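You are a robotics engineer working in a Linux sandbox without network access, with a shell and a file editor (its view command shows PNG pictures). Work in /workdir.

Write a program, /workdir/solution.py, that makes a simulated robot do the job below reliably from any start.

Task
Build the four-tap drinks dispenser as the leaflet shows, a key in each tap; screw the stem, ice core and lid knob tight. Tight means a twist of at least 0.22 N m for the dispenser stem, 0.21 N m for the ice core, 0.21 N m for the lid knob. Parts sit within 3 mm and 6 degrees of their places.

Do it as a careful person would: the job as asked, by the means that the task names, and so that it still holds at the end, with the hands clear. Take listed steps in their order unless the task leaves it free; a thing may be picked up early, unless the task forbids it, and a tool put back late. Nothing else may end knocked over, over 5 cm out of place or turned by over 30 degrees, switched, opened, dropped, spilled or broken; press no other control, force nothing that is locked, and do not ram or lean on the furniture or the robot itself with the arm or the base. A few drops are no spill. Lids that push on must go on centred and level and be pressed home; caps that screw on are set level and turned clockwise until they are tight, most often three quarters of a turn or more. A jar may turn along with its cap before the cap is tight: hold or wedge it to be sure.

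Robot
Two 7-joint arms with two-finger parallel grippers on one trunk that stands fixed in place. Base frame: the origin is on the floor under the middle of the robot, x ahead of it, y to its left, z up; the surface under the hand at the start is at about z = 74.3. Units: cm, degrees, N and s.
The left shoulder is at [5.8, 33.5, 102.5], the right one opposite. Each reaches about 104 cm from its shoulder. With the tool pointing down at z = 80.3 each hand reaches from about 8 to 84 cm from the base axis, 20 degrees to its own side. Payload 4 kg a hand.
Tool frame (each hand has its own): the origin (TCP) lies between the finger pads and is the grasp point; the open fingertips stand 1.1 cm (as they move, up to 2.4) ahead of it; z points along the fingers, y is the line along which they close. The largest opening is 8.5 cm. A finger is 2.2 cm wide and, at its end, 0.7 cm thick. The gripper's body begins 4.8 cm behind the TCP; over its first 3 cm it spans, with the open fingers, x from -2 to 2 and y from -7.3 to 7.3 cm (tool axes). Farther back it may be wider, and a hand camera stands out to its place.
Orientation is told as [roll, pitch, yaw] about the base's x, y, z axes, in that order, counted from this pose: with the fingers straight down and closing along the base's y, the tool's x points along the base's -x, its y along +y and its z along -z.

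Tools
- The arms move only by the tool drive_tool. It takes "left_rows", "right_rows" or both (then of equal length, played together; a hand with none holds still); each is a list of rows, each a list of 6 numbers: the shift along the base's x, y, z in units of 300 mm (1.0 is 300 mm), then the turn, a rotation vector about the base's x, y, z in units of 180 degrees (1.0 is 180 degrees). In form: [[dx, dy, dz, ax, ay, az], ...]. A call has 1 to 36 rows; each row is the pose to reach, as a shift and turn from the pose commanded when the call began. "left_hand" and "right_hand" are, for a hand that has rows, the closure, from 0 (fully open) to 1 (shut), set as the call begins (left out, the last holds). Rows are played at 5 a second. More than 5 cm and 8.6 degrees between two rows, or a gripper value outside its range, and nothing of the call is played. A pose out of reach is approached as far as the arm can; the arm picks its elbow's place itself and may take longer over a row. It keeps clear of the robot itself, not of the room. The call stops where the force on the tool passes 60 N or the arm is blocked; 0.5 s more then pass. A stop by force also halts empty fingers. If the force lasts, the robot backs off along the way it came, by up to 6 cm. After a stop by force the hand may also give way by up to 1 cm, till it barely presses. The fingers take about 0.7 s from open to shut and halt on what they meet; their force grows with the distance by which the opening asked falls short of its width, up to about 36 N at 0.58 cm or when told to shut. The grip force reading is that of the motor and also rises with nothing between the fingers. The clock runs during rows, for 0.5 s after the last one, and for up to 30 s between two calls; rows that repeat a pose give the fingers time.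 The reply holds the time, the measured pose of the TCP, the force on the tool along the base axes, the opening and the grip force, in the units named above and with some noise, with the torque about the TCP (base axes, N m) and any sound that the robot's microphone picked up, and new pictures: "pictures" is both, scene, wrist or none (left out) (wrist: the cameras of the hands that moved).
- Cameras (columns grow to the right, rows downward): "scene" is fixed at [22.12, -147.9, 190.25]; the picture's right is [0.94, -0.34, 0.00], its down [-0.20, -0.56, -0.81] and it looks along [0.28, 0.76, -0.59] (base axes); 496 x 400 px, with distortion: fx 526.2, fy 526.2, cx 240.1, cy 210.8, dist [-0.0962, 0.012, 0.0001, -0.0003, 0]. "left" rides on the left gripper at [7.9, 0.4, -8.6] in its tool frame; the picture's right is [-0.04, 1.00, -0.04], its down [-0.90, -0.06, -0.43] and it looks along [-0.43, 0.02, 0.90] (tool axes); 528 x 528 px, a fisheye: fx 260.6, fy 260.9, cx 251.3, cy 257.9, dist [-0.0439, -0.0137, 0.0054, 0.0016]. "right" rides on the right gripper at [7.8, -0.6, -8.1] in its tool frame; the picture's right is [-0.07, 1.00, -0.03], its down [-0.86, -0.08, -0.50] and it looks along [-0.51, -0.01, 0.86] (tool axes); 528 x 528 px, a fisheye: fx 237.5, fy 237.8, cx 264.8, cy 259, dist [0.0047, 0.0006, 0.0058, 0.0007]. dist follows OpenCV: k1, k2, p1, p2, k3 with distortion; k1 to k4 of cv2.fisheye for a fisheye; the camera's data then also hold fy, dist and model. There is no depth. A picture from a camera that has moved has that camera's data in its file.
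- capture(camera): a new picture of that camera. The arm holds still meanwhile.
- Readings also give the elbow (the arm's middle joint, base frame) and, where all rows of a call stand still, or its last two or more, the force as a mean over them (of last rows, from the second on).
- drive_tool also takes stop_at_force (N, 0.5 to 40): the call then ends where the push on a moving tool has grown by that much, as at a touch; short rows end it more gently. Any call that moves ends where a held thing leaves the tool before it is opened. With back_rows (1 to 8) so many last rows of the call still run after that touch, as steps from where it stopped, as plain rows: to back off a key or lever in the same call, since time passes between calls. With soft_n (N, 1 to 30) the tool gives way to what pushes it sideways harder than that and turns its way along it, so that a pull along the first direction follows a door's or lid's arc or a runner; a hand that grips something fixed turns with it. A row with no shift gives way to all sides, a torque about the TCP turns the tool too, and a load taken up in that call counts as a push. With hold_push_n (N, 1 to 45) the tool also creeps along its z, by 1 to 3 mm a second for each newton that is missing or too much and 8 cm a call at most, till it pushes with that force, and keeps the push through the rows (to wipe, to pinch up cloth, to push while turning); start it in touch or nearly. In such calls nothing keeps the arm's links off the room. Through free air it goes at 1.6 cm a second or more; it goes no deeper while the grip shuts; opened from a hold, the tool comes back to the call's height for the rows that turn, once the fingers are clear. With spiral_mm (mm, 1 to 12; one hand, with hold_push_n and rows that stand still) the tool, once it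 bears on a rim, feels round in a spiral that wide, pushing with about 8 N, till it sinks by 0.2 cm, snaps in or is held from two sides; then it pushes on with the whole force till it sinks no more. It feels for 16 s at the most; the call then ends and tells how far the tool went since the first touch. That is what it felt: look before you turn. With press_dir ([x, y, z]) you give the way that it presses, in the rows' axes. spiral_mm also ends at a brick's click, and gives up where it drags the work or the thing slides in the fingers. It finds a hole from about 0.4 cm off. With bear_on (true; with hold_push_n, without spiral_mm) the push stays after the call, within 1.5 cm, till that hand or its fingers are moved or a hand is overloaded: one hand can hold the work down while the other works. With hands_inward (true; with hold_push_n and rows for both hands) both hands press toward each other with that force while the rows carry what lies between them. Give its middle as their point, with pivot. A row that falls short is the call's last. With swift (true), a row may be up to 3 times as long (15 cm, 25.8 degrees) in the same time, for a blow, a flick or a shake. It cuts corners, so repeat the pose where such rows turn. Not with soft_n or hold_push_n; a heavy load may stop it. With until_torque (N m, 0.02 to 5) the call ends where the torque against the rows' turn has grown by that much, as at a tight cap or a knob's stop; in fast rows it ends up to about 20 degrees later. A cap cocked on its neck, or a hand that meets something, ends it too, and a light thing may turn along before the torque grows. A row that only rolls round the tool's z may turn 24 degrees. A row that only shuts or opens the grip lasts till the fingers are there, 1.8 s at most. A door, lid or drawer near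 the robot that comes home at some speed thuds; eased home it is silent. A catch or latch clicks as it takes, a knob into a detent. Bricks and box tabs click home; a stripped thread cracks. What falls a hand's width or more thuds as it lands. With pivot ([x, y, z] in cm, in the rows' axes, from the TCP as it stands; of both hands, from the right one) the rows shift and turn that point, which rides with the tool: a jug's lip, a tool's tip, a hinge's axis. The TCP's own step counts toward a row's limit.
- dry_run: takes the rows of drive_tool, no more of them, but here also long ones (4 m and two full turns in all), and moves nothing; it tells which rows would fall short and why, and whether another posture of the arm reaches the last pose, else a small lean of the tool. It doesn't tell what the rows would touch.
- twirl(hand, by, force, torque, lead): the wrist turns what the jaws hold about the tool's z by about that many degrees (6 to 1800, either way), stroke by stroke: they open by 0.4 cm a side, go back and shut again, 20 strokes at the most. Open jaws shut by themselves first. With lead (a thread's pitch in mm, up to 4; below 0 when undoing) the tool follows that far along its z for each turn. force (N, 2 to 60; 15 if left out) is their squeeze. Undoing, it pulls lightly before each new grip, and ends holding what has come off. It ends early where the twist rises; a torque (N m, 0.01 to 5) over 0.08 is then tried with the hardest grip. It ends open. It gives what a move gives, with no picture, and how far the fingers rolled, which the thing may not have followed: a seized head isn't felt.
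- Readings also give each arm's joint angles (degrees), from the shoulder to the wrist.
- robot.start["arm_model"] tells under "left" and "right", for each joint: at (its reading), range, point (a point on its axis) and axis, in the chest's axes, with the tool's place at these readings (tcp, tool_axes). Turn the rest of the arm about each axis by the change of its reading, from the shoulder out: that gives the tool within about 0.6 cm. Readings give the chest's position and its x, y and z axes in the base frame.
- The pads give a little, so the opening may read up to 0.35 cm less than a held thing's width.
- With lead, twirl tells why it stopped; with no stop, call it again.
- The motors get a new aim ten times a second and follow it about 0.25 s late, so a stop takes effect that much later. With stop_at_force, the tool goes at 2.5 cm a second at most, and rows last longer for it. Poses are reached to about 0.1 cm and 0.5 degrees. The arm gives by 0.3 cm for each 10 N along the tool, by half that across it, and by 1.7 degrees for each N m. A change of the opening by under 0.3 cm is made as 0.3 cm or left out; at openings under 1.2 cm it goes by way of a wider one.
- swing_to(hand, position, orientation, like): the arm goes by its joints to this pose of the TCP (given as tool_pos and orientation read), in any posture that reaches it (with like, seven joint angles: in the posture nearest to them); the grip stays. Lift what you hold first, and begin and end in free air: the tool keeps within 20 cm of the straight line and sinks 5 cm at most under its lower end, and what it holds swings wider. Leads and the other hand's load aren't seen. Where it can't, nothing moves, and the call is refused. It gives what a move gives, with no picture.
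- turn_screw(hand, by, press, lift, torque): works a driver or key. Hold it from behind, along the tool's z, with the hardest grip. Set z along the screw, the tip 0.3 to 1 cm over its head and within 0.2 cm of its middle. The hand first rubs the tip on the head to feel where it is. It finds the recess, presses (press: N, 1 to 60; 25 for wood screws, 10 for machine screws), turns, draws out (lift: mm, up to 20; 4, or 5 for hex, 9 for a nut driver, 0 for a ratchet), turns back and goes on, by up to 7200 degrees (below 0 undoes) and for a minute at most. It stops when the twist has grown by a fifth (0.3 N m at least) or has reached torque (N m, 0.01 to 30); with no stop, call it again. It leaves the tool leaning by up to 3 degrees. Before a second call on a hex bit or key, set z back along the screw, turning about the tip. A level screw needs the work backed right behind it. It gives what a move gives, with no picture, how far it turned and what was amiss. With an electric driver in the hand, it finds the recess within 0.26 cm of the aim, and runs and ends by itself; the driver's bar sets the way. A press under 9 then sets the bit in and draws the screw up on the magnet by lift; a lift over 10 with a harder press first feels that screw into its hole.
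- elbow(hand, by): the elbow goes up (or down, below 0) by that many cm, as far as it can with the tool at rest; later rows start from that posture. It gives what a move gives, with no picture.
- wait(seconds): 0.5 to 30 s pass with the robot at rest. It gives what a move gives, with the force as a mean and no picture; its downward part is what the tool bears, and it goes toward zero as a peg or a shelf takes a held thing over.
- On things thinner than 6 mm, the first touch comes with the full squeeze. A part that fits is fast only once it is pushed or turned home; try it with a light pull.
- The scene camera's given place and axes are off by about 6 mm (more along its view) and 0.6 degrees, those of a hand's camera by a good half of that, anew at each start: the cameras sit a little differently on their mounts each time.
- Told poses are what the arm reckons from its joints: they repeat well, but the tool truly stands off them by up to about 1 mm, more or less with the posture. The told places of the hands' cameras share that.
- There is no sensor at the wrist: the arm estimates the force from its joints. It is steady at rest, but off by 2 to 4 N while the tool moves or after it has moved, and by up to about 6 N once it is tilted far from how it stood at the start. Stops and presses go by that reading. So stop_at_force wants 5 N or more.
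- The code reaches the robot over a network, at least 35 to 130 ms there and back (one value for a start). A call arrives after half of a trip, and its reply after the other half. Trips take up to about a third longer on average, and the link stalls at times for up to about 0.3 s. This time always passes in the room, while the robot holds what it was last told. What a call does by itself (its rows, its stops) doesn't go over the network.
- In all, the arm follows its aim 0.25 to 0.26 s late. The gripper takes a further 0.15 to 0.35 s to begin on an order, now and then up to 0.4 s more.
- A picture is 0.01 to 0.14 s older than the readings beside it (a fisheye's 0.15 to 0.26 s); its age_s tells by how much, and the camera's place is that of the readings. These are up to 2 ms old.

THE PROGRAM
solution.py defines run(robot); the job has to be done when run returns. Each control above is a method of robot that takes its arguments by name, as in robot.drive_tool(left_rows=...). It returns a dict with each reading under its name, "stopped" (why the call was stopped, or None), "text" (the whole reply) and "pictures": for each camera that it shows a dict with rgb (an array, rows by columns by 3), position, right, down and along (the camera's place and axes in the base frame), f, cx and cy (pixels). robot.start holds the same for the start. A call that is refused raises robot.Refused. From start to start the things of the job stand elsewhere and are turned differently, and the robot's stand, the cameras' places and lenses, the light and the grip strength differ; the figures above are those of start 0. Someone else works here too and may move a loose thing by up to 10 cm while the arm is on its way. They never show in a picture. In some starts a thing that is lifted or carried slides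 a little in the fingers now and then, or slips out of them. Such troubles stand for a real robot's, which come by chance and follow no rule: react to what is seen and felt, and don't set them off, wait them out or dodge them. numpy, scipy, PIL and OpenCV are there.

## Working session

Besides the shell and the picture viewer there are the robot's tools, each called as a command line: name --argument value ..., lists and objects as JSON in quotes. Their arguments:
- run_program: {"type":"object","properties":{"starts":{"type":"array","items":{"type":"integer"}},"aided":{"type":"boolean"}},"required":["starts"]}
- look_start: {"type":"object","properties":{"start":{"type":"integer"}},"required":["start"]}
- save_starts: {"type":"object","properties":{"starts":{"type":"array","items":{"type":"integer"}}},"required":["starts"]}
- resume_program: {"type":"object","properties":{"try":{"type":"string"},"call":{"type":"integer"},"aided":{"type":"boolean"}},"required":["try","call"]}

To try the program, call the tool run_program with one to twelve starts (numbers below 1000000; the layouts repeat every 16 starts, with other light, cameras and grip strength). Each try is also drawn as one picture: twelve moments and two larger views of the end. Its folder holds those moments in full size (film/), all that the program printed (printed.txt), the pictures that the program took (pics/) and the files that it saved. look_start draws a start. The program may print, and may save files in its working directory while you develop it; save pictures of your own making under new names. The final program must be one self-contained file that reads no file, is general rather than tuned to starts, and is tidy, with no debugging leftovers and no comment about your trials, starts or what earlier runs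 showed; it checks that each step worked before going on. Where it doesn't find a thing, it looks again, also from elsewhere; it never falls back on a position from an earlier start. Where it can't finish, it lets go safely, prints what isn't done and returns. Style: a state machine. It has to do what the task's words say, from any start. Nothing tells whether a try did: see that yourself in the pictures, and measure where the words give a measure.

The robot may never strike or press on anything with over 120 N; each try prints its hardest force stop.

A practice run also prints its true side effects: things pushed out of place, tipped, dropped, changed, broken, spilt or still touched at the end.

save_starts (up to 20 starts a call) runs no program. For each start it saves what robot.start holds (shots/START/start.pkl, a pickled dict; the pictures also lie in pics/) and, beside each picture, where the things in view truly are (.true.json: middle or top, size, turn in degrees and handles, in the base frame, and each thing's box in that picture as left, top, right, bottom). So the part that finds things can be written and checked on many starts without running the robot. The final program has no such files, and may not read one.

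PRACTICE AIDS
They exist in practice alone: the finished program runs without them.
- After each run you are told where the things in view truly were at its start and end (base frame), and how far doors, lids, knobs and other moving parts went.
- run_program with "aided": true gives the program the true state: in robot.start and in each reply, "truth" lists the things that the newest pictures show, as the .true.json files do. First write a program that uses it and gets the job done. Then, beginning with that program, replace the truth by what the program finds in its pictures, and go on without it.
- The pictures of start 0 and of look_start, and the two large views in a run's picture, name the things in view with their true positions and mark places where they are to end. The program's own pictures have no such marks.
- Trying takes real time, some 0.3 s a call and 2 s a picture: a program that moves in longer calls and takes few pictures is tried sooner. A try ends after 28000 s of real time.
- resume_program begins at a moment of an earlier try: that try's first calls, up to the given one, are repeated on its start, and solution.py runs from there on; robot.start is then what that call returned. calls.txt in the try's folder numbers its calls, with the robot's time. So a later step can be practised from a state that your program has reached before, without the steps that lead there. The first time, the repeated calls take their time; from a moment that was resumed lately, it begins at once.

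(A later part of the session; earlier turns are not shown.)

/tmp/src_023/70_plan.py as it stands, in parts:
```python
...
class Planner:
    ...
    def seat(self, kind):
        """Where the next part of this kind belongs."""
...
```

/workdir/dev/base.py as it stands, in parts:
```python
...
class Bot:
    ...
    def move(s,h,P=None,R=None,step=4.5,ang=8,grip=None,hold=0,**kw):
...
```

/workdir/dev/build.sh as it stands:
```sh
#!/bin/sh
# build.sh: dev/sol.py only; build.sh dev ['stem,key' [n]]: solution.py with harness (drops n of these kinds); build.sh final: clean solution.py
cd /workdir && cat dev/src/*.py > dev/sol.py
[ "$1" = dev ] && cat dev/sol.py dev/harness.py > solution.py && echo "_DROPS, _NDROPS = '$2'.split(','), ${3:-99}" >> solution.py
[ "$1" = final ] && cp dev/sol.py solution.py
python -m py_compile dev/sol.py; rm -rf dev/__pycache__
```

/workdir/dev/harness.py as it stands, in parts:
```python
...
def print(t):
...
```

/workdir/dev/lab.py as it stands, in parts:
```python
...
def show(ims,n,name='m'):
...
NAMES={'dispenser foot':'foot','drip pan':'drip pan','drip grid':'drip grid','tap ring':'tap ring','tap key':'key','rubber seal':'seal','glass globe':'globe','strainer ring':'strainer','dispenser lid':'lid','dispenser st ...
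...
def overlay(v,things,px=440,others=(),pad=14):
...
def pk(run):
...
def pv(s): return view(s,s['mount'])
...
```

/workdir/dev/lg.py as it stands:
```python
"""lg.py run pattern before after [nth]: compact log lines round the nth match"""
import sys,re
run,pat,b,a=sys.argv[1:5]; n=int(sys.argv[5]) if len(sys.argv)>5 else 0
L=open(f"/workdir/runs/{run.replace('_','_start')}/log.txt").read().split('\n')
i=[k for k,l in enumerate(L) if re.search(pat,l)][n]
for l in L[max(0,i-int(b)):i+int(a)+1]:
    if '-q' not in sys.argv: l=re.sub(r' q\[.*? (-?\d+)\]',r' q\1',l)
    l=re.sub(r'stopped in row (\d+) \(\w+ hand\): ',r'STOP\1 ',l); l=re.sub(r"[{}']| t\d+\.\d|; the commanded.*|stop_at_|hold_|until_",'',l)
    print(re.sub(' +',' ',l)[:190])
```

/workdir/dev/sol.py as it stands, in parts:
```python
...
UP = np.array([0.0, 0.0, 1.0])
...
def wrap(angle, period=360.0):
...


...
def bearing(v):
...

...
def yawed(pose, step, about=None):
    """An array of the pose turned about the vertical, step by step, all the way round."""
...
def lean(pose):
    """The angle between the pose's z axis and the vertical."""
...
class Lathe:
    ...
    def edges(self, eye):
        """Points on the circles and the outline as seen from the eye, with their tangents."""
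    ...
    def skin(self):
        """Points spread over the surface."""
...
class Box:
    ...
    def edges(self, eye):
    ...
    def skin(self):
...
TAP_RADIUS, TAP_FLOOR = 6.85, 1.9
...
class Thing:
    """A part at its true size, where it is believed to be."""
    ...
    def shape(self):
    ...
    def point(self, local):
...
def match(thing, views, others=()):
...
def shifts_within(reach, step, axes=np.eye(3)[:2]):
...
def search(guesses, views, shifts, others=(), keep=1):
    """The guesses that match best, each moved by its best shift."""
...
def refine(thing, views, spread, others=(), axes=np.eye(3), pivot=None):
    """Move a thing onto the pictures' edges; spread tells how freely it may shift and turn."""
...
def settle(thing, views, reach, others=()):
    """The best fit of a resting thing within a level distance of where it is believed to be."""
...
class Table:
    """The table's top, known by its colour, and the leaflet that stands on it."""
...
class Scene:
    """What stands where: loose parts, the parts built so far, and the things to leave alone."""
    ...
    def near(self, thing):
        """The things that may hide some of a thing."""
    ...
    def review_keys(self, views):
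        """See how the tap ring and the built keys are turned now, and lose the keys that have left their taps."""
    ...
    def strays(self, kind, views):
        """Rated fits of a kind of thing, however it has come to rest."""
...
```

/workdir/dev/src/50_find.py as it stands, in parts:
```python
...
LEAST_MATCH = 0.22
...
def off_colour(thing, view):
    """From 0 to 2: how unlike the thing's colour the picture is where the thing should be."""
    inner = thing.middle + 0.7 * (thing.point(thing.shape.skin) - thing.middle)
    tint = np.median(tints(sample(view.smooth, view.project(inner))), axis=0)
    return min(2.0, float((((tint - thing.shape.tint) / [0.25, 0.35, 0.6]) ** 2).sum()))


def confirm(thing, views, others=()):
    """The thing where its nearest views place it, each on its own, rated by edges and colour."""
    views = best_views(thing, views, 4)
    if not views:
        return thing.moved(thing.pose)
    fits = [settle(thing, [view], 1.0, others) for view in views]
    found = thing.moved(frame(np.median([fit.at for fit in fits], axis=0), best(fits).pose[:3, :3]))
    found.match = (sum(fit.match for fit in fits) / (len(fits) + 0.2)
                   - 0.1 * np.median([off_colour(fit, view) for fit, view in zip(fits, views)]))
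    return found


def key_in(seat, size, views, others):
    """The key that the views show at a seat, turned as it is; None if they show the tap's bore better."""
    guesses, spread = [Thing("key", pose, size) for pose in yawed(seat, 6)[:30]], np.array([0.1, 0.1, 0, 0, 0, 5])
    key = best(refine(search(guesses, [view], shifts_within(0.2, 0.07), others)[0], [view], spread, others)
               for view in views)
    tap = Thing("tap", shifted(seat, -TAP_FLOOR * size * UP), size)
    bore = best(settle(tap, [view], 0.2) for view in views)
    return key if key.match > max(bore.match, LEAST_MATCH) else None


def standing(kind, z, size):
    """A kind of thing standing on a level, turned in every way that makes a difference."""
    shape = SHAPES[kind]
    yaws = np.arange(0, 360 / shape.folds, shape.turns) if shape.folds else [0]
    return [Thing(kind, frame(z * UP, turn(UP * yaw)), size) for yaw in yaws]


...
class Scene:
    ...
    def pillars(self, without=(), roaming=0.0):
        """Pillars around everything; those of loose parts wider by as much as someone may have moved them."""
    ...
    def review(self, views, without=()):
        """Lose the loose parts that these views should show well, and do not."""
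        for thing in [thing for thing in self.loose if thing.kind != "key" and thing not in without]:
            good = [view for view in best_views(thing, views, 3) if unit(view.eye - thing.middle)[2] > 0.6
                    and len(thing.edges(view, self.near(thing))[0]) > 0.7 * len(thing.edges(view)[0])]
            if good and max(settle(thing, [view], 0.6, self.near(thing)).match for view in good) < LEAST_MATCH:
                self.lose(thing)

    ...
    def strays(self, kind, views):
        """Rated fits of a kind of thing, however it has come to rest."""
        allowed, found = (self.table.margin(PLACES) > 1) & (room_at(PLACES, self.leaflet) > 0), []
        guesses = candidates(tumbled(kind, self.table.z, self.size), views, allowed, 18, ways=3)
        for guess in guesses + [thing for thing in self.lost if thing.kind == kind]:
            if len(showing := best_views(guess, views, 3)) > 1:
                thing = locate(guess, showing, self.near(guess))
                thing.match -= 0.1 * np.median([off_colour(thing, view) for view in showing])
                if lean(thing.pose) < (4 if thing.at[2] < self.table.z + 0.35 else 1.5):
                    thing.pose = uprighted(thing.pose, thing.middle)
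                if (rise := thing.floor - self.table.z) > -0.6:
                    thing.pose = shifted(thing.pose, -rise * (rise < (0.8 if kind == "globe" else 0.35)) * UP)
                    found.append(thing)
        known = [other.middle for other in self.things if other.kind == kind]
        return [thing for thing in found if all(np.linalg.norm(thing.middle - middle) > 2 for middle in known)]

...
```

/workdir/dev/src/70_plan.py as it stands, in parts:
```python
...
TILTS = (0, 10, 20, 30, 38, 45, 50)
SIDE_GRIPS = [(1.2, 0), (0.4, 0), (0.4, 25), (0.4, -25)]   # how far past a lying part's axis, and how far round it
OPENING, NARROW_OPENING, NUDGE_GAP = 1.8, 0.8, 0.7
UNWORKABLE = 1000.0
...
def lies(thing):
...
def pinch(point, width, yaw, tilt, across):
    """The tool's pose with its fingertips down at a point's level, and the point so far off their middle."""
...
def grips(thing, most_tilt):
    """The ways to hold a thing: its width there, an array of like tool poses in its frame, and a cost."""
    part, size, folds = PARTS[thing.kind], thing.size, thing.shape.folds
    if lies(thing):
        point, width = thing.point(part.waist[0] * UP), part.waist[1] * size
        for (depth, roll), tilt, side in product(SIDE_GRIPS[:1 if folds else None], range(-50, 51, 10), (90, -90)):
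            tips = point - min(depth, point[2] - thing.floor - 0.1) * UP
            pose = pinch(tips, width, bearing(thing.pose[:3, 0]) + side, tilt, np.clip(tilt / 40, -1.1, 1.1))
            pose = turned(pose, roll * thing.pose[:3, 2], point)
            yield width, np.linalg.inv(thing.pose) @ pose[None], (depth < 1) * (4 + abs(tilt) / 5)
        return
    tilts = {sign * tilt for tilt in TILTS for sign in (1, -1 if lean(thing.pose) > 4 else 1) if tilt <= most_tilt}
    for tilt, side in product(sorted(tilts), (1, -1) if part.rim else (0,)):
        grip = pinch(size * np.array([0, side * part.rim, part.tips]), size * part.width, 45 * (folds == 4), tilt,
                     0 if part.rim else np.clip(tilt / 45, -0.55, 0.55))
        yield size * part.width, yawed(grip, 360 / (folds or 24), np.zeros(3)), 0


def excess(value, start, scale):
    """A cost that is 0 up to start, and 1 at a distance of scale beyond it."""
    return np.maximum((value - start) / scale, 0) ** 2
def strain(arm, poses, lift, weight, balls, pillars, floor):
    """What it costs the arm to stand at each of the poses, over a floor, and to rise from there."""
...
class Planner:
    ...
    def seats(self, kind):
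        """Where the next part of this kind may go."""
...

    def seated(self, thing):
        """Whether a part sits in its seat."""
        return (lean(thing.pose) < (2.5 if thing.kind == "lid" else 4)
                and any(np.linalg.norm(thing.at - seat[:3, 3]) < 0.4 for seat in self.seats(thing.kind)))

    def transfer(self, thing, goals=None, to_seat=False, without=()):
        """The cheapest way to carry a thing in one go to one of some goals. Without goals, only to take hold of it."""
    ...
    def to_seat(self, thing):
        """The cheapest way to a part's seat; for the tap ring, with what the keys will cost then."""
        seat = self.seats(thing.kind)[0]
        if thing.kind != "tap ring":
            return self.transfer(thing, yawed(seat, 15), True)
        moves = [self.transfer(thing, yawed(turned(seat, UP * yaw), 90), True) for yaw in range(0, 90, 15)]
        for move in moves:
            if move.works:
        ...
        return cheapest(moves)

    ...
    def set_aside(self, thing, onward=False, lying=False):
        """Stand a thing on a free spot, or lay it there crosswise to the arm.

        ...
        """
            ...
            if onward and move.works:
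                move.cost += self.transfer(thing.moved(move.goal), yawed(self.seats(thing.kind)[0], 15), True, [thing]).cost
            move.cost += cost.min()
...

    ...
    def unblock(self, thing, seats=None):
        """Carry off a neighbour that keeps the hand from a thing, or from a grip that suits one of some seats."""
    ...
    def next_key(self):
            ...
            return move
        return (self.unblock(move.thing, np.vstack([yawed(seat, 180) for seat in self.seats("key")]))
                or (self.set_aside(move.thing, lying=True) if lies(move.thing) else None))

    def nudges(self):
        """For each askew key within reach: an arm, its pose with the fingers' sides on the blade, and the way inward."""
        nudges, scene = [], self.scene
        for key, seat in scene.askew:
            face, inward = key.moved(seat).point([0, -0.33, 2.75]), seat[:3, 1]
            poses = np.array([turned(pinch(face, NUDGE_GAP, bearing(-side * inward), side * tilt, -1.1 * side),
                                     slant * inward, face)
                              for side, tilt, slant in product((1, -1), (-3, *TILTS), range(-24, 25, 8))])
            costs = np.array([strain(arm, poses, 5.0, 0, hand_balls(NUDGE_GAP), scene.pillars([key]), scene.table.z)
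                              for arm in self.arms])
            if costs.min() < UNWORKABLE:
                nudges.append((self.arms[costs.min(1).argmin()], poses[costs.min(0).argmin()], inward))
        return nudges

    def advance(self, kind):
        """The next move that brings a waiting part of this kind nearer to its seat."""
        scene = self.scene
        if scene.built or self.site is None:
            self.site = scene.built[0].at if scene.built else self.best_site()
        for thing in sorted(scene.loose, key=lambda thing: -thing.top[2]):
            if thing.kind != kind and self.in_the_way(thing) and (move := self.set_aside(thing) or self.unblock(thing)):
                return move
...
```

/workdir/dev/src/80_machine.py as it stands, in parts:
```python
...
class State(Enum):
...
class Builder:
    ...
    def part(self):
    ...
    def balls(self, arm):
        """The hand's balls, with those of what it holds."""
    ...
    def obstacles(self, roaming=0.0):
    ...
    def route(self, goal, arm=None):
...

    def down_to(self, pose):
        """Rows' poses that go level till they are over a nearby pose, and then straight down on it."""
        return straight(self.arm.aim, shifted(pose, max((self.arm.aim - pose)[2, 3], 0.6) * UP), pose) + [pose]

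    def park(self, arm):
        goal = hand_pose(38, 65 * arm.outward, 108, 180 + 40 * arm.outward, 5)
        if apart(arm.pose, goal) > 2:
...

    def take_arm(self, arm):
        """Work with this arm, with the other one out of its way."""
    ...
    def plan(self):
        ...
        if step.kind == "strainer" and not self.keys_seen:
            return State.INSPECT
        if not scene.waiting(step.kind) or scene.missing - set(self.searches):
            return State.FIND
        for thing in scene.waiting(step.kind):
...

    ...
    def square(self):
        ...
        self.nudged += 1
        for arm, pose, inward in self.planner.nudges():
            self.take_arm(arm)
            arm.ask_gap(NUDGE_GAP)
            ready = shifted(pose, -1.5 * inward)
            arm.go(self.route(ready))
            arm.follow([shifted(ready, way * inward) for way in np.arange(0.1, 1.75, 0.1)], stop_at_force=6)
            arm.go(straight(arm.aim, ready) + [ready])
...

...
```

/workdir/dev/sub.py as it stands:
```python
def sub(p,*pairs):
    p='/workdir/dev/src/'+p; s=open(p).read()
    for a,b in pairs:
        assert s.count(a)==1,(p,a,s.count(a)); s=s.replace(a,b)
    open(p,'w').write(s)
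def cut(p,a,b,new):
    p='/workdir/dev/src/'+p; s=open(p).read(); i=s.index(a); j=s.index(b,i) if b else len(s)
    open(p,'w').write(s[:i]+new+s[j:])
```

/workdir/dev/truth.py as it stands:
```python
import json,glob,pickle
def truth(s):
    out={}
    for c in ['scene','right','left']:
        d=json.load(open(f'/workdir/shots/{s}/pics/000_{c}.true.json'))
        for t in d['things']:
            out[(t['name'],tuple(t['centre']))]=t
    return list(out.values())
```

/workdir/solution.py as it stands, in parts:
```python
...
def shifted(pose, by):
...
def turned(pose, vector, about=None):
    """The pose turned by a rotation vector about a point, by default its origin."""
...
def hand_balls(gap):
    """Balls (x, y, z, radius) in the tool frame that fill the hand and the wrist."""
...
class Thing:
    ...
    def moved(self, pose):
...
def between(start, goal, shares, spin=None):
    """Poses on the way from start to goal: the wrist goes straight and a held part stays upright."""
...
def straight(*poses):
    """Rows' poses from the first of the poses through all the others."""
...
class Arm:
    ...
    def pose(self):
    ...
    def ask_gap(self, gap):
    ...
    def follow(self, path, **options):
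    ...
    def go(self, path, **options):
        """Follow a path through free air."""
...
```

View /workdir/pics/m.png

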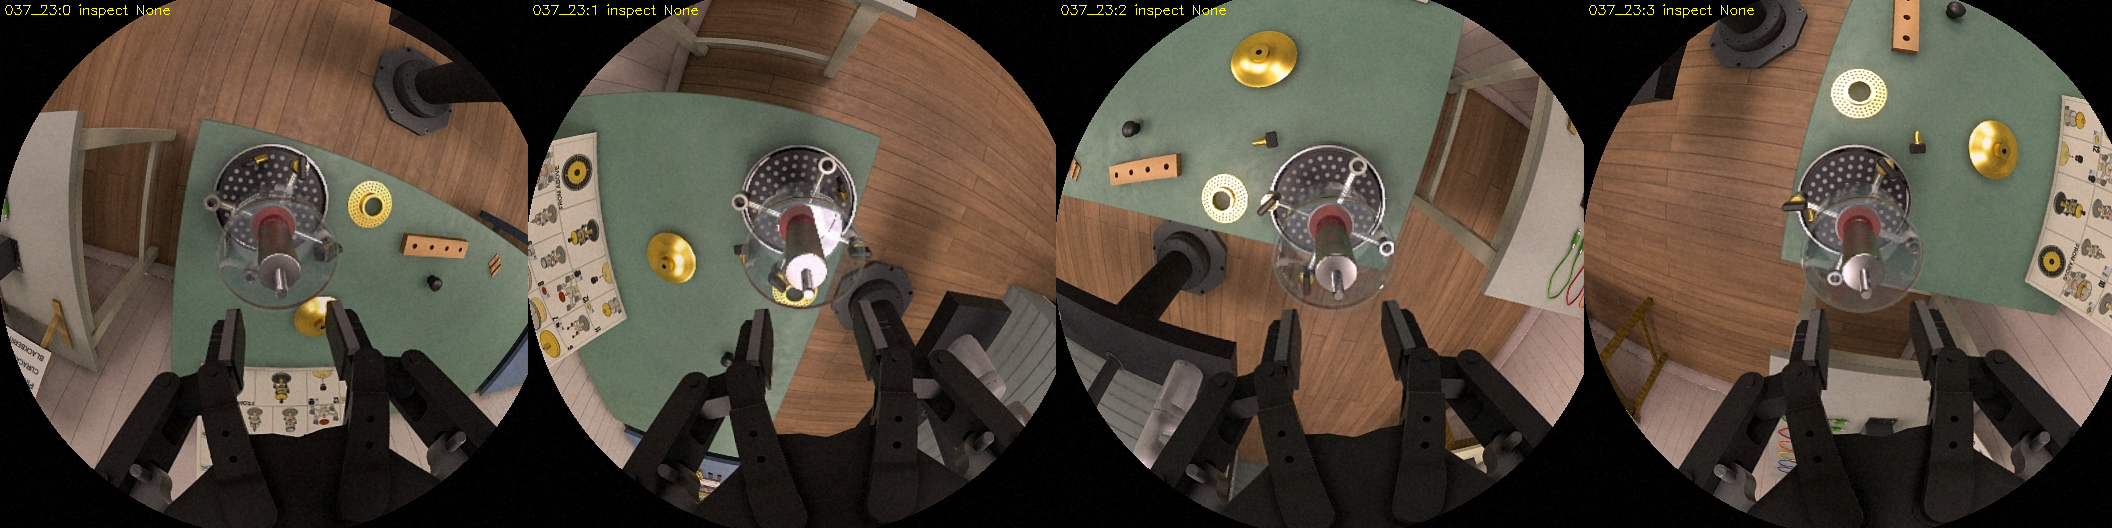

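```bash
cd /workdir/dev; grep "force': 6" ../runs/037_start23/log.txt | head -4 | cut -c1-150; cat > t_st2.py <<'E'
"""t_st2.py run kind n [n..]: strays in the three views from n on"""
from lab import *
run=sys.argv[1].replace('_','_start'); kind=sys.argv[2]; P=pk(run); ims=[]
def scene(s):
    S=Scene.__new__(Scene); S.size=s['size']; S.lost=[]; S.leaflet=np.zeros((0,4)); S.table=Table.__new__(Table); S.table.z=s['z']; S.table.margins=np.full((176,352),5,np.float32)
    S.loose,S.built,S.fixtures=([Thing(k,p,s['size']) for k,p,w,m in s['things'] if w==c] for c in 'lbf'); return S
for n in map(int,sys.argv[3:]):
    S=scene(P[n]); V=[pv(s) for s in P[n:n+3]]
    T=[t for s in P[n:n+3] for t in s['truth'] if NAMES.get(t['name'])==kind]
    F=sorted(S.strays(kind,V),key=lambda t:-t.match)
    for i,t in enumerate(F):
        x=min(T,key=lambda x:np.linalg.norm(x['centre']-t.middle)); e=np.linalg.norm(x['centre']-t.middle)
        if i<2 or e<1.5: print(n,i,f"m{t.match:.2f} raw {match(t,V,S.near(t)):.2f} lean {lean(t.pose):.0f} rise {t.floor-S.table.z:.1f} at {t.middle} err {e:.1f}")
    ims+=[overlay(v,[F[0]],300,S.near(F[0]),25) for v in V]
show(ims,6)
E
python t_st2.py 037_23 key 16 19 22 34
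```

```text
   c7 t797.3 r 17 {'stop_at_force': 6} [59.44 -52.88 91.46] [-0.2 0.4 -99.8] F[0.2 2.0 2.3] T[0.37 0.14 0.11] g0.64/0.1 q[-45 53 -56 69 42 79 73]  
   c10 t806.6 r 17 {'stop_at_force': 6} [48.48 -59.4 90.94] [-0.1 20.1 169.9] F[-3.0 -3.4 1.1] T[0.21 0.19 0.22] g0.64/0.2 q[-67 30 -42 107 22 32 5] s
   c17 t837.9 r 17 {'stop_at_force': 6} [59.47 -52.89 91.41] [0.1 0.0 -100.3] F[-1.5 1.5 1.5] T[0.26 -0.19 0.15] g0.64/0.2 q[-42 50 -47 69 35 75 77]  
   c20 t847.6 r 17 {'stop_at_force': 6} [48.5 -59.49 90.95] [-0.2 19.7 169.5] F[-4.5 -3.0 0.6] T[0.26 -0.16 0.44] g0.64/0.5 q[-60 28 -31 107 11 31 15]
16 0 m0.29 raw 0.23 lean 0 rise 0.0 at [ 51.84 -63.33  76.51] err 2.4
16 1 m0.14 raw 0.15 lean 4 rise 2.4 at [ 56.76 -56.12  78.91] err 9.1
19 0 m0.30 raw 0.50 lean 93 rise 0.0 at [ 64.98 -49.96  75.47] err 0.2
19 1 m0.26 raw 0.45 lean 102 rise 0.0 at [ 65.08 -49.9   75.49] err 0.2
22 0 m0.19 raw 0.20 lean 3 rise 2.5 at [ 96.14 -39.82  79.04] err 32.9
22 1 m0.18 raw 0.20 lean 6 rise 0.8 at [ 63.83 -64.28  77.3 ] err 11.5
34 0 m0.50 raw 0.30 lean 5 rise 0.0 at [ 65.2  -24.02  76.54] err 25.8
34 1 m0.23 raw 0.25 lean 0 rise 0.0 at [ 65.54 -23.67  76.51] err 26.2
```

View /workdir/pics/m.png

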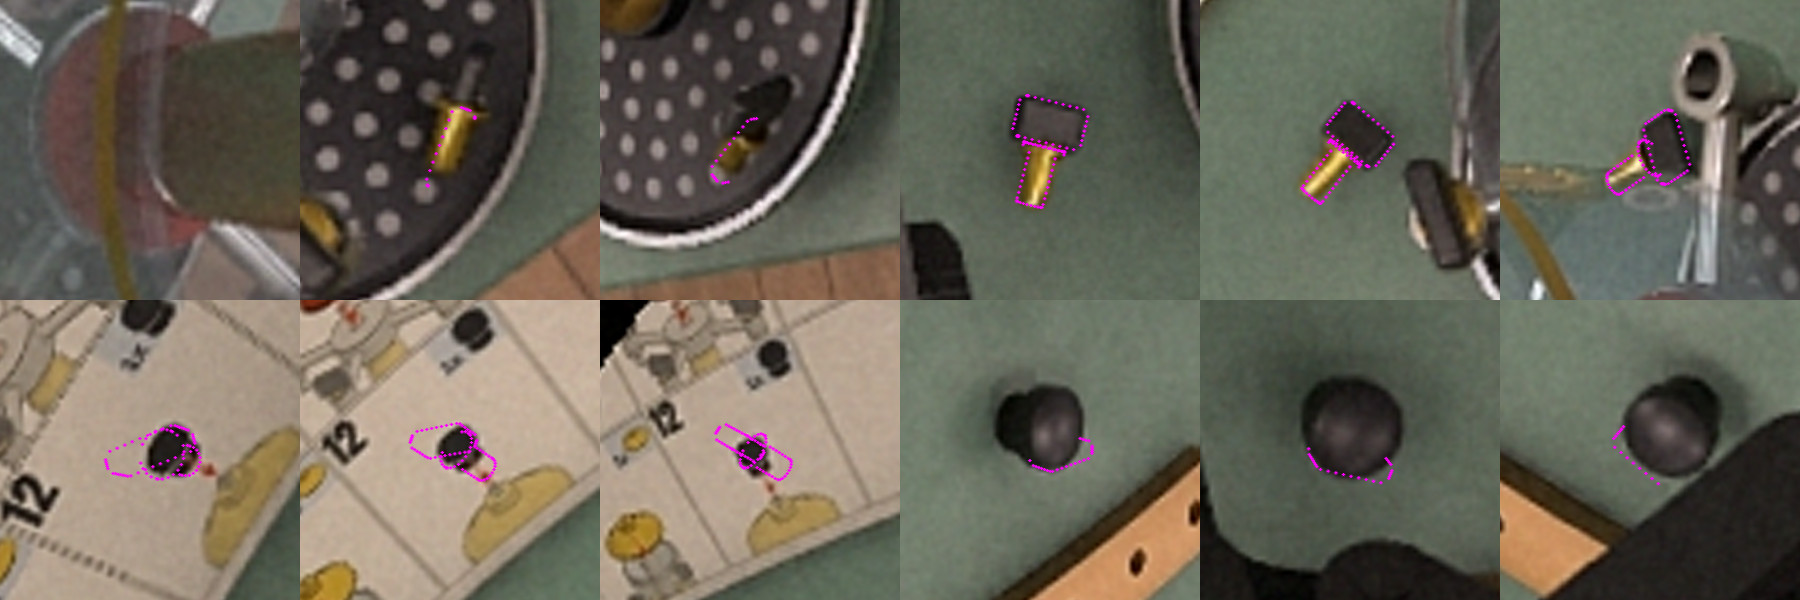

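```bash
cd /workdir/dev; python - <<'E'
from sub import *
sub('50_find.py',('''    inner = thing.middle + 0.7 * (thing.point(thing.shape.skin) - thing.middle)
''','''    skin = thing.shape.solids[0].skin()
    inner = thing.point(0.7 * skin + 0.15 * (skin.min(0) + skin.max(0)))
'''),
('''"""From 0 to 2: how unlike the thing's colour the picture is where the thing should be."""''','''"""From 0 to 2: how unlike the thing's colour the picture is where its main solid should be."""'''),
('''def confirm(''','''def unhidden(thing, views, others):
    """The share of a thing's edges in the views that the other things do not hide."""
    return sum(len(thing.edges(view, others)[0]) / (len(thing.edges(view)[0]) + 1) for view in views) / len(views)


def confirm('''),
('''                    and len(thing.edges(view, self.near(thing))[0]) > 0.7 * len(thing.edges(view)[0])]''','''                    and unhidden(thing, [view], self.near(thing)) > 0.7]'''),
('''                thing.match -= 0.1 * np.median([off_colour(thing, view) for view in showing])
''','''                thing.match *= min(1.0, unhidden(thing, showing, self.near(guess)) / 0.6)
                thing.match -= 0.1 * np.median([off_colour(thing, view) for view in showing])
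'''))
E
./build.sh; python t_st2.py 037_23 key 19 34; cat > t_th.py <<'E'
from lab import *
for d in sorted(glob.glob(f'/workdir/runs/{sys.argv[1]}_*')):
    run=os.path.basename(d); P=pk(run); out=[]
    for kind,sup in(('stem','foot'),('ice core','stem'),('knob','ice core')):
        n=[i for i,s in enumerate(P) if s['kind']==kind and s['state']=='check' and s['goal'][2,3]>s['z']+3]
        if not n: continue
        def y(i,k):
            for s in P[i::-1]:
                for t in s['truth'] or []:
                    if NAMES.get(t['name'])==k: return t['yaw']
        a,b=n[0]-1,n[0]; out.append(f"{(y(a,kind)-y(b,kind)-y(a,sup)+y(b,sup))%360:.0f}"+(f"(r{wrap(y(b,'tap ring')-y(a,'tap ring')):.0f} g{wrap(y(b,'globe')-y(a,'globe')):.0f})" if kind=='ice core' else ''))
    print(run[:3],run[9:],*out,end=' | ')
E
python t_th.py '02[237]'
```

```text
19 0 m0.49 raw 0.50 lean 93 rise 0.0 at [ 64.98 -49.96  75.47] err 0.2
19 1 m0.45 raw 0.45 lean 102 rise 0.0 at [ 65.08 -49.9   75.49] err 0.2
34 0 m0.24 raw 0.25 lean 10 rise 2.5 at [ 95.55 -40.1   79.03] err 32.2
34 1 m0.21 raw 0.30 lean 5 rise 0.0 at [ 65.2  -24.02  76.54] err 25.8
022 0 190 243(r-13 g-13) 99 | 022 1 192 235(r-5 g-5) 205 | 022 2 335 20(r-6 g-6) 338 | 022 3 13 49(r-11 g-9) 79 | 022 4 61 104(r-5 g-4) 184 | 022 5 12 58(r-6 g-5) | 023 10 146 198(r-5 g-6) 53 | 023 11 215 260(r-5 g-7) 158 | 023 12 64 107(r-7 g-8) 328 | 023 13 95 141(r-1 g-2) 191 | 023 14 58 104(r-7 g-8) 190 | 023 15 | 023 6 155 | 023 7 63 109(r-5 g-7) 268 | 023 8 132 | 023 9 118 164(r-3 g-4) 226 | 027 16 200 245(r-5 g-5) 100 | 027 17 199 | 027 18 336 23(r-8 g-5) 345 | 027 19 14 61(r-9 g-10) 59 | 027 20 59 104(r-4 g-5) 199 | 027 21 11 60(r-8 g-9) 290 | 027 22 156 205(r-7 g-7) 305 | 027 23 62 110(r-23 g-8) 262 | 027 24 130 172(r-3 g-4) 77 | 027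 25 117 158(r-3 g-4) 257 | 027 29 96 140(r-4 g-4) 181 | 027 31 267 322(r-7 g-7) 118 | 
```

```bash
cd /workdir/dev; python - <<'E'
from sub import *
sub('70_plan.py',('''        """For each askew key within reach: an arm, its pose with the fingers' sides on the blade, and the way inward."""
''','''        """For each askew key within reach: an arm, its pose with the fingers' sides on the blade, and the way there.

        The way slants so that the blade's outer end does not get between the fingers.
        """
'''),
('''                nudges.append((self.arms[costs.min(1).argmin()], poses[costs.min(0).argmin()], inward))''','''                along, across, _ = key.pose[:3, 0] @ seat[:3, :3]
                way = inward - 0.5 * across * np.sign(along) * seat[:3, 0]
                nudges.append((self.arms[costs.min(1).argmin()], poses[costs.min(0).argmin()], way))'''))
sub('80_machine.py',('for arm, pose, inward in','for arm, pose, way in'),('-1.5 * inward','-1.5 * way'),('shifted(ready, way * inward) for way in','shifted(ready, gone * way) for gone in'))
E
./build.sh; python resume.py 027_23 109; echo "MOST_SEARCHES=1; MOST_TRIES=12; SEARCH=SEARCH[:1]" >> ../solution.py
```

```text
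resume from call 271 check ice core
271 762.6 s drive_tool
   c271 t762.6 r 4  [57.93 -60.91 101.2] [0.0 0.1 -66.0] F[-
```

resume_program --try "027_start23" --call 271 --aided true

```text
start 23: the program ran to its end; ended at 1154 s after 140 calls; force stops 0; side effects: none; picture: runs/038_start23/film.png
truly, at the start (base frame, cm): dispenser foot middle [70.7, -12.2, 77.5], turned -86.0 degrees; drip pan middle [76.2, 5.4, 75.6], turned -79.0 degrees; drip grid middle [65.4, 23.0, 76.0], turned -98.0 degrees; tap ring middle [76.9, -29.8, 76.6], turned -59.0 degrees; tap key middle [57.3, -20.9, 77.0], turned 100.0 degrees; tap key middle [58.0, -25.1, 77.0], turned 107.0 degrees; tap key middle [58.7, -29.3, 77.0], turned -14.0 degrees; tap key middle [59.5, -33.6, 77.0], turned -63.0 degrees; rubber seal middle [58.1, -2.6, 76.1], turned 59.0 degrees; glass globe middle [84.8, 27.5, 78.9], turned -74.0 degrees; strainer ring middle [54.9, -44.5, 75.6], turned -58.0 degrees; dispenser lid middle [78.2, -46.4, 76.7], turned -92.0 degrees; dispenser stem middle [62.6, 9.7, 80.6], turned -94.0 degrees; ice core middle [65.2, -37.2, 80.8], turned -125.0 degrees; lid knob middle [65.9, -24.0, 76.3], turned -88.0 degrees; key block middle [58.4, -27.2, 75.7], turned -80.0 degrees
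truly, at the end (base frame, cm): dispenser foot middle [57.9, -60.9, 77.5], turned -138.0 degrees; drip pan middle [57.9, -60.8, 77.1], turned -142.0 degrees; drip grid middle [57.9, -60.8, 77.8], turned -146.0 degrees; tap ring middle [58.0, -60.9, 86.2], turned -100.0 degrees; tap key middle [52.5, -64.2, 78.7], turned -58.0 degrees; tap key middle [59.2, -54.2, 88.1], turned -10.0 degrees; tap key middle [51.3, -59.6, 88.1], turned 178.0 degrees; tap key middle [69.0, -32.4, 75.6], turned -165.0 degrees; rubber seal middle [58.0, -60.8, 88.3], turned -21.0 degrees; glass globe middle [58.0, -60.8, 92.5], turned -173.0 degrees; strainer ring middle [54.9, -44.5, 75.6], turned -58.0 degrees; dispenser lid middle [78.2, -46.4, 76.7], turned -92.0 degrees; dispenser stem middle [57.9, -60.9, 84.7], turned 121.0 degrees; ice core middle [57.9, -60.9, 94.9], turned 72.0 degrees; lid knob middle [65.9, -24.0, 76.3], turned -88.0 degrees
Not done: key, key, strainer, lid, knob,
```

```bash
cd /workdir/dev; grep -E 'KEYS|FOUND|PLAN |!!|hold' ../runs/038_start23/log.txt | grep -v '^ FIND\|RECOVER' | cut -c1-130 | head -24
```

```text
 KEYS v[0, 1, 2, 3] ring -0.1 79:-24.0/-26 170:24.8/23
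 KEYS v[4, 5, 6, 7] ring -0.2 80:0.0/-1 169:16.3/15
 KEYS v[8, 9, 10, 11] ring -0.3 80:4.6/-1 170:5.1/7
 KEYS v[12, 13, 14, 15] ring -0.3 81:0.7/0 170:10.3/8
 FOUND v[19, 20, 21] key m0.46 lean 100 rise 0.0 err[ 0.05 -0.05 -0.11] tilt 103
PLAN key right [ 64.58 -48.18  75.81] -> spot [ 65.56 -39.84  75.92] tilt 120 cost 1.6
   hold v25 key m0.44 err[-0.04 -0.05 -0.11] tilt 103
   hold v26 key m0.45 err[-0.06 -0.08 -0.04] tilt 106
PLAN key right [ 65.6  -39.85  75.92] -> spot [ 70.06 -35.34  75.92] tilt 104 cost 1.0
   hold v30 key m0.40 err[-0.03  0.07 -0.15] tilt 103
   hold v31 key m0.44 err[ 0.    0.03 -0.09] tilt 103
PLAN key right [ 70.01 -35.33  75.92] -> spot [ 65.56 -39.84  75.92] tilt 104 cost 1.1
   hold v35 key m0.47 err[ 0.    0.09 -0.09] tilt 103
   hold v36 key m0.49 err[-0.01  0.1  -0.07] tilt 103
PLAN key right [ 65.58 -39.86  75.92] -> spot [ 70.06 -35.34  75.92] tilt 104 cost 1.0
   hold v40 key m0.45 err[-0.07  0.01 -0.07] tilt 103
   hold v41 key m0.47 err[ 0.03  0.11 -0.11] tilt 103
PLAN key right [ 70.04 -35.33  75.92] -> spot [ 65.56 -39.84  75.92] tilt 104 cost 1.0
   hold v45 key m0.44 err[-0.02  0.15 -0.06] tilt 103
   hold v46 key m0.46 err[ 0.    0.06 -0.08] tilt 103
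PLAN key right [ 65.55 -39.82  75.92] -> spot [ 70.06 -35.34  75.92] tilt 104 cost 1.0
   hold v50 key m0.50 err[-0.06  0.15 -0.07] tilt 103
   hold v51 key m0.48 err[-0.    0.11 -0.07] tilt 103
PLAN key right [ 70.08 -35.35  75.92] -> spot [ 65.56 -39.84  75.92] tilt 104 cost 1.1
```

```bash
cd /workdir/dev; for n in 1 2 4; do python lg.py 038_23 "force': 6" 1 1 $n | cut -c1-140; done; python - <<'E'
from lab import *
for s in pk('038_start23')[:16:4]: print([(t['centre'],t['yaw'],t['tilt']) for t in s['truth'] if t['name']=='tap key' and t['centre'][2]>85 and t['centre'][0]<55])
E
```

```text
 c9 r 22 [47.72 -58.52 90.88] [0.2 19.8 169.8] F[-0.2 -3.4 1.2] T[0.44 0.13 0.43] g0.64/0.1 q3 
 c10 r 17 force: 6 [48.38 -59.0 90.89] [-0.2 19.7 169.6] F[-1.6 -3.5 0.2] T[0.45 0.02 0.42] g0.64/0.3 q4 STOP11 the force on the tool change
 c11 r 2 [47.8 -58.46 90.89] [0.3 20.3 170.3] F[0.1 -2.5 2.0] T[0.36 0.28 0.32] g0.64/0.0 q4 
 c16 r 22 [47.74 -58.38 90.86] [0.0 20.0 169.7] F[-1.8 -1.6 0.8] T[0.18 -0.07 0.26] g0.64/0.1 q16 
 c17 r 17 force: 6 [48.42 -59.14 90.93] [0.0 19.6 169.5] F[-2.8 -2.1 0.4] T[0.13 -0.06 0.22] g0.64/0.2 q15 STOP13 the force on the tool chan
 c18 r 2 [47.87 -58.36 90.88] [0.0 20.5 170.3] F[-0.8 -1.8 0.4] T[0.31 0.02 0.32] g0.64/0.0 q16 
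 c26 r 22 [47.74 -58.35 90.84] [0.0 20.0 169.5] F[-0.3 -2.0 1.7] T[0.27 0.05 0.26] g0.64/0.0 q25 
 c27 r 17 force: 6 [48.4 -59.01 90.87] [0.0 19.8 169.4] F[-1.4 -3.2 0.8] T[0.4 0.04 0.3] g0.64/0.3 q25 STOP12 the force on the tool changed 
 c28 r 2 [47.83 -58.33 90.89] [0.0 20.3 169.9] F[0.3 -3.3 0.6] T[0.46 0.01 0.34] g0.64/0.0 q26 
[([51.2, -59.6, 88.1], -167.0, 0)]
[([51.3, -59.6, 88.1], -175.0, 0)]
[([51.3, -59.6, 88.1], 177.0, 0)]
[([51.3, -59.6, 88.1], 178.0, 0)]
```

```bash
cd /workdir/dev; cat > t_ins5.py <<'E'
from lab import *
sp=np.array([0.1, 0.1, 0, 0, 0, 5]); R=[]
for d in sorted(glob.glob(f'/workdir/runs/{sys.argv[1]}_*')):
    P=pk(os.path.basename(d)); I=[i for i,s in enumerate(P) if s['state']=='inspect']
    for n in I[::4]:
        s=P[n]; V=[pv(x) for x in P[n:n+4]]; S=Scene.__new__(Scene); S.size=s['size']; S.lost=[]; S.table=Table.__new__(Table); S.table.z=s['z']
        S.loose,S.built,S.fixtures=([Thing(k,p,s['size']) for k,p,w,m in s['things'] if w==c] for c in 'lbf')
        if not s['truth']: continue
        S.review_keys(V); O=[t for t in S.built if t.kind!='key']
        for seat in S.key_seats:
            G=[Thing("key", pose, S.size) for pose in yawed(seat, 6)[:30]]
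            F=sorted([refine(search(G,[v],shifts_within(.2,.07),O)[0],[v],sp,O) for v in V],key=lambda f:-f.match)
            J=refine(search(G,V,shifts_within(.2,.07),O)[0],V,sp,O); J2=refine(F[0],V,sp,O)
            tap=Thing("tap", shifted(seat, -TAP_FLOOR * S.size * UP), S.size)
            K=[x for p in P[n:n+4] for x in p['truth'] if x['name']=='tap key' and np.linalg.norm(x['centre']-J.middle)<1]
            e=lambda f:wrap(bearing(f.pose[:3,0])-K[0]['yaw'],180) if K else np.nan
            R.append([e(F[0]),e(J),e(J2),F[0].match,J.match,max(settle(tap,[v],.2).match for v in V),settle(tap,V,.2).match])
R=np.array(R); ok=~np.isnan(R[:,0])
print(ok.sum(),'best, joint, best+joint, m best, m joint, tap best, tap joint'); print(np.percentile(R[ok],[0,10,50,90,100],axis=0)); print('empty',np.percentile(R[~ok][:,3:],[0,100],axis=0) if (~ok).any() else '')
E
python t_ins5.py '03[678]'
```

```text
24 best, joint, best+joint, m best, m joint, tap best, tap joint
[[-2.22 -2.73 -3.47  0.44  0.33  0.12  0.  ]
 [-0.6  -0.9  -1.09  0.44  0.38  0.13  0.07]
 [ 1.11  0.38  0.52  0.47  0.44  0.18  0.11]
 [ 2.8   1.81  2.08  0.56  0.49  0.22  0.15]
 [ 5.31  2.1   4.76  0.59  0.5   0.26  0.16]]
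empty [[0.37 0.24 0.71 0.45]
 [0.44 0.34 0.78 0.79]]
```

```bash
cd /workdir/dev; python - <<'E'
from sub import *
cut('50_find.py','    guesses, spread = [Thing("key", pose, size)','def standing(kind','''    guesses = [Thing("key", pose, size) for pose in yawed(seat, 6)[:30]]
    key = refine(search(guesses, views, shifts_within(0.2, 0.07), others)[0], views, np.array([0.1, 0.1, 0, 0, 0, 5]), others)
    bore = settle(Thing("tap", shifted(seat, -TAP_FLOOR * size * UP), size), views, 0.2)
    return key if key.match > max(bore.match, LEAST_MATCH) else None


''')
cut('70_plan.py','    def nudges(self):','    def advance(self, kind):','''    def nudges(self):
        """For each askew key within reach: an arm, and the poses through which the sides of its fingers square it.

        They first brush past the blade's outer end, then press on its face, and draw back.
        """
        nudges, scene = [], self.scene
        for key, seat in scene.askew:
            face, inward = key.moved(seat).point([0, -0.33, 2.75]), seat[:3, 1]
            poses = np.array([turned(pinch(face, NUDGE_GAP, bearing(-side * inward), side * tilt, -1.1 * side),
                                     slant * inward, face)
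                              for side, tilt, slant in product((1, -1), (-3, *TILTS), range(-24, 25, 8))])
            costs = np.array([strain(arm, poses, 5.0, 0, hand_balls(NUDGE_GAP), scene.pillars([key]), scene.table.z)
                              for arm in self.arms])
            if costs.min() < UNWORKABLE:
                arm, pose = self.arms[costs.min(1).argmin()], poses[costs.min(0).argmin()]
                aside = math.copysign(2.0, np.prod(key.pose[:3, 0] @ seat[:3, :2]))
                steps = [(aside, -0.55), (0, -0.55), (0, 0.2), (0, -1.0)]
                nudges.append((arm, [shifted(pose, seat[:3, :2] @ step) for step in steps]))
        return nudges

''')
sub('70_plan.py',('''        yield size * part.width, yawed(grip, 360 / (folds or 24), np.zeros(3)), 0
''','''        yield size * part.width, yawed(grip, 360 / (folds or 24), np.zeros(3)), 0
    for tilt in END_GRIP_TILTS if thing.kind == "key" else ():
        width = size * part.waist[1]
        yield width, yawed(pinch(size * part.tips * UP, width, 90, tilt, 0.55), 180, np.zeros(3)), 40
'''),
('''OPENING, NARROW_OPENING, NUDGE_GAP''','''END_GRIP_TILTS = (-20, -10, 0, 45)                         # for a key that has to go in beside the globe
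OPENING, NARROW_OPENING, NUDGE_GAP'''),
('''    def seated(self, thing):''','''    def goals(self, kind):
        """An array of the seats, each turned in every way that is allowed."""
        return np.vstack([yawed(seat, 180 if kind == "key" else 15) for seat in self.seats(kind)])

    def seated(self, thing):'''),
('''        seat = self.seats(thing.kind)[0]
        if thing.kind != "tap ring":
            return self.transfer(thing, yawed(seat, 15), True)
''','''        if thing.kind != "tap ring":
            return self.transfer(thing, self.goals(thing.kind), True)
        seat = self.seats(thing.kind)[0]
'''),
('yawed(self.seats(thing.kind)[0], 15), True, [thing])','self.goals(thing.kind), True, [thing])'),
('''        return (self.unblock(move.thing, np.vstack([yawed(seat, 180) for seat in self.seats("key")]))
                or (self.set_aside(move.thing, lying=True) if lies(move.thing) else None))''','''        return self.unblock(move.thing, self.goals("key")) or self.set_aside(move.thing, onward=True)'''))
cut('80_machine.py','        for arm, pose, way in','        return State.INSPECT\n\n    def recover','''        for arm, (*stroke, back) in self.planner.nudges():
            self.take_arm(arm)
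            arm.ask_gap(NUDGE_GAP)
            arm.go(self.route(stroke[0]))
            for pose in stroke[1:]:
                arm.follow(list(between(arm.aim, pose, np.linspace(0.1, 1, 10))), stop_at_force=6)
            arm.go(straight(arm.aim, back) + [back])
''')
E
./build.sh; python resume.py 027_23 109; echo "MOST_SEARCHES=1; MOST_TRIES=12; SEARCH=SEARCH[:1]" >> ../solution.py
```

```text
resume from call 271 check ice core
271 762.6 s drive_tool
   c271 t762.6 r 4  [57.93 -60.91 101.2] [0.0 0.1 -66.0] F[-
```

resume_program --try "027_start23" --call 271 --aided true

```text
start 23: the program ran to its end; ended at 995 s after 72 calls; force stops 3, the hardest at 94 N; side effects: dd key1 on the floor; picture: runs/039_start23/film.png
truly, at the start (base frame, cm): dispenser foot middle [70.7, -12.2, 77.5], turned -86.0 degrees; drip pan middle [76.2, 5.4, 75.6], turned -79.0 degrees; drip grid middle [65.4, 23.0, 76.0], turned -98.0 degrees; tap ring middle [76.9, -29.8, 76.6], turned -59.0 degrees; tap key middle [57.3, -20.9, 77.0], turned 100.0 degrees; tap key middle [58.0, -25.1, 77.0], turned 107.0 degrees; tap key middle [58.7, -29.3, 77.0], turned -14.0 degrees; tap key middle [59.5, -33.6, 77.0], turned -63.0 degrees; rubber seal middle [58.1, -2.6, 76.1], turned 59.0 degrees; glass globe middle [84.8, 27.5, 78.9], turned -74.0 degrees; strainer ring middle [54.9, -44.5, 75.6], turned -58.0 degrees; dispenser lid middle [78.2, -46.4, 76.7], turned -92.0 degrees; dispenser stem middle [62.6, 9.7, 80.6], turned -94.0 degrees; ice core middle [65.2, -37.2, 80.8], turned -125.0 degrees; lid knob middle [65.9, -24.0, 76.3], turned -88.0 degrees; key block middle [58.4, -27.2, 75.7], turned -80.0 degrees
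truly, at the end (base frame, cm): dispenser foot middle [58.0, -60.9, 77.5], turned -139.0 degrees; drip pan middle [57.9, -60.9, 77.1], turned -142.0 degrees; drip grid middle [58.0, -60.9, 77.8], turned -146.0 degrees; tap ring middle [58.0, -60.9, 86.2], turned -100.0 degrees; tap key middle [-73.4, -88.9, 1.6], turned 14.0 degrees; tap key middle [59.3, -54.2, 88.1], turned -137.0 degrees; tap key middle [51.3, -59.7, 88.1], turned 86.0 degrees; tap key middle [54.4, -73.3, 75.6], turned -59.0 degrees; rubber seal middle [58.1, -60.9, 88.3], turned -22.0 degrees; glass globe middle [58.1, -60.9, 92.5], turned -173.0 degrees; strainer ring middle [54.9, -44.5, 75.6], turned -58.0 degrees; dispenser lid middle [78.2, -46.4, 76.7], turned -92.0 degrees; dispenser stem middle [58.0, -60.9, 84.7], turned 120.0 degrees; ice core middle [58.0, -60.9, 94.9], turned 72.0 degrees; lid knob middle [65.9, -24.0, 76.3], turned -88.0 degrees
Not done: key, key, strainer, lid, knob
```

```bash
cd /workdir/dev; grep -E 'KEYS|FOUND|PLAN |!!|hold' ../runs/039_start23/log.txt | grep -v '^ FIND\|RECOVER' | cut -c1-130 | head -20
```

```text
 KEYS v[0, 1, 2, 3] ring -0.1 80:-26.3/-26 170:23.2/23
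 KEYS v[4, 5, 6, 7] ring -0.2 80:0.9/0 170:0.2/0
 FOUND v[11, 12, 13] key m0.44 lean 102 rise 0.0 err[ 0.07 -0.07 -0.11] tilt 103
PLAN key right [ 64.63 -48.19  75.86] -> spot [ 65.56 -39.84  75.92] tilt 122 cost 1.6
   hold v17 key m0.46 err[-0.03  0.1  -0.11] tilt 102
   hold v18 key m0.52 err[-0.02  0.06 -0.05] tilt 104
PLAN key right [ 65.56 -39.81  75.92] -> spot [ 64.5  -14.5   74.74] tilt 64 cost 52.2
   hold v22 key m0.27 err[ 0.01  0.09 -0.12] tilt 103
   hold v23 key m0.32 err[ 0.1   0.01 -0.02] tilt 2
PLAN key right [ 64.47 -14.51  74.74] -> seat [ 56.79 -67.74  86.22] tilt 10 cost 41.6
   hold v27 key m0.51 err[-0.01 -0.13 -0.12] tilt 0
   hold v28 key m0.38 err[-0.02 -0.09 -0.04] tilt 0
!! lower key: Setback('the right arm was stopped: stopped in row 10 (right hand): the force on the tool passed its limit at 81 N (
   hold v29 key m0.03 err[-0.06 -0.51 -0.24] tilt 23
!! lower key: Setback('the right arm was stopped: stopped in row 9 (right hand): the force on the tool passed its limit at 76 N (t
   hold v30 key m0.02 err[-0.12 -0.88 -1.35] tilt 53
!! lower key: Setback('the right arm was stopped: stopped in row 9 (right hand): the force on the tool passed its limit at 94 N (t
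   hold v31 key m0.06 err[-0.14 -0.99 -4.45] tilt 128
!! check key: Setback('it is not in its place')
```

```bash
cd /workdir/dev; python - <<'E'
from sub import *
cut('80_machine.py','    def down_to(self, pose):','    def park(self','''    def down_to(self, pose):
        """Rows' poses that go across till they are over a nearby pose, and then straight down on it."""
        over = shifted(pose, max((self.arm.aim - pose)[2, 3], 0.6) * UP)
        return self.arm.route(over, self.balls(self.arm), self.obstacles(), 0.5) + straight(over, pose) + [pose]

''')
E
./build.sh; python resume.py 027_23 109; echo "MOST_SEARCHES=1; MOST_TRIES=12; SEARCH=SEARCH[:1]" >> ../solution.py;  python lg.py 039_23 '!! lower' 6 0 | cut -c1-150
```

```text
resume from call 271 check ice core
271 762.6 s drive_tool
   c271 t762.6 r 4  [57.93 -60.91 101.2] [0.0 0.1 -66.0] F[-

 c49 r 4 [65.48 -14.89 82.79] [-0.1 -10.1 165.4] F[-1.3 -1.8 0.1] T[0.35 -0.02 0.13] g2.48/42.6 q-28 
 hold v27 key m0.51 err[-0.01 -0.13 -0.12] tilt 0
 c50 r 20 [58.1 -58.28 102.17] [0.0 -9.7 79.8] F[-1.0 -3.1 2.5] T[0.32 -0.21 0.31] g2.48/43.2 q-63 
 hold v28 key m0.38 err[-0.02 -0.09 -0.04] tilt 0
 fit v[28] tap ring m0.44 d[0. 0.02 0. ] err[ 0. -0.09 -0.08] tilt 0
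 c51 r 11 [57.28 -69.11 101.45] [-5.0 -9.1 80.7] F[-1.4 2.1 4.6] T[0.23 -0.12 0.17] g2.48/43.0 q-55 STOP10 the force on the tool passed its limit at 8
!! lower key: Setback(the right arm was stopped: STOP10 the force on the tool passed its limit at 81 N (the readings are from after the stop)
```

resume_program --try "027_start23" --call 271 --aided true

```text
start 23: the program ran to its end; ended at 868 s after 24 calls; force stops 0; side effects: none; picture: runs/040_start23/film.png
truly, at the start (base frame, cm): dispenser foot middle [70.7, -12.2, 77.5], turned -86.0 degrees; drip pan middle [76.2, 5.4, 75.6], turned -79.0 degrees; drip grid middle [65.4, 23.0, 76.0], turned -98.0 degrees; tap ring middle [76.9, -29.8, 76.6], turned -59.0 degrees; tap key middle [57.3, -20.9, 77.0], turned 100.0 degrees; tap key middle [58.0, -25.1, 77.0], turned 107.0 degrees; tap key middle [58.7, -29.3, 77.0], turned -14.0 degrees; tap key middle [59.5, -33.6, 77.0], turned -63.0 degrees; rubber seal middle [58.1, -2.6, 76.1], turned 59.0 degrees; glass globe middle [84.8, 27.5, 78.9], turned -74.0 degrees; strainer ring middle [54.9, -44.5, 75.6], turned -58.0 degrees; dispenser lid middle [78.2, -46.4, 76.7], turned -92.0 degrees; dispenser stem middle [62.6, 9.7, 80.6], turned -94.0 degrees; ice core middle [65.2, -37.2, 80.8], turned -125.0 degrees; lid knob middle [65.9, -24.0, 76.3], turned -88.0 degrees; key block middle [58.4, -27.2, 75.7], turned -80.0 degrees
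truly, at the end (base frame, cm): dispenser foot middle [57.9, -60.9, 77.5], turned -138.0 degrees; drip pan middle [57.9, -60.8, 77.1], turned -142.0 degrees; drip grid middle [57.9, -60.8, 77.8], turned -146.0 degrees; tap ring middle [58.0, -60.9, 86.2], turned -100.0 degrees; tap key middle [52.4, -64.1, 78.7], turned -58.0 degrees; tap key middle [59.2, -54.2, 88.1], turned -10.0 degrees; tap key middle [51.3, -59.7, 88.1], turned -100.0 degrees; tap key middle [65.0, -49.8, 75.6], turned -160.0 degrees; rubber seal middle [58.0, -60.8, 88.3], turned -21.0 degrees; glass globe middle [58.0, -60.8, 92.5], turned -173.0 degrees; strainer ring middle [54.9, -44.5, 75.6], turned -58.0 degrees; dispenser lid middle [78.2, -46.4, 76.7], turned -92.0 degrees; dispenser stem middle [57.9, -60.9, 84.7], turned 121.0 degrees; ice core middle [57.9, -60.9, 94.9], turned 72.0 degrees; lid knob middle [65.9, -24.0, 76.3], turned -88.0 degrees
Not done: key, key, strainer, lid, knob
```

```bash
cd /workdir/dev; grep -E 'KEYS|FOUND|PLAN |!!|hold' ../runs/040_start23/log.txt | grep -v '^ FIND\|RECOVER' | cut -c1-130 | tail -n +9 | head -20
```

```text
(no output)
```

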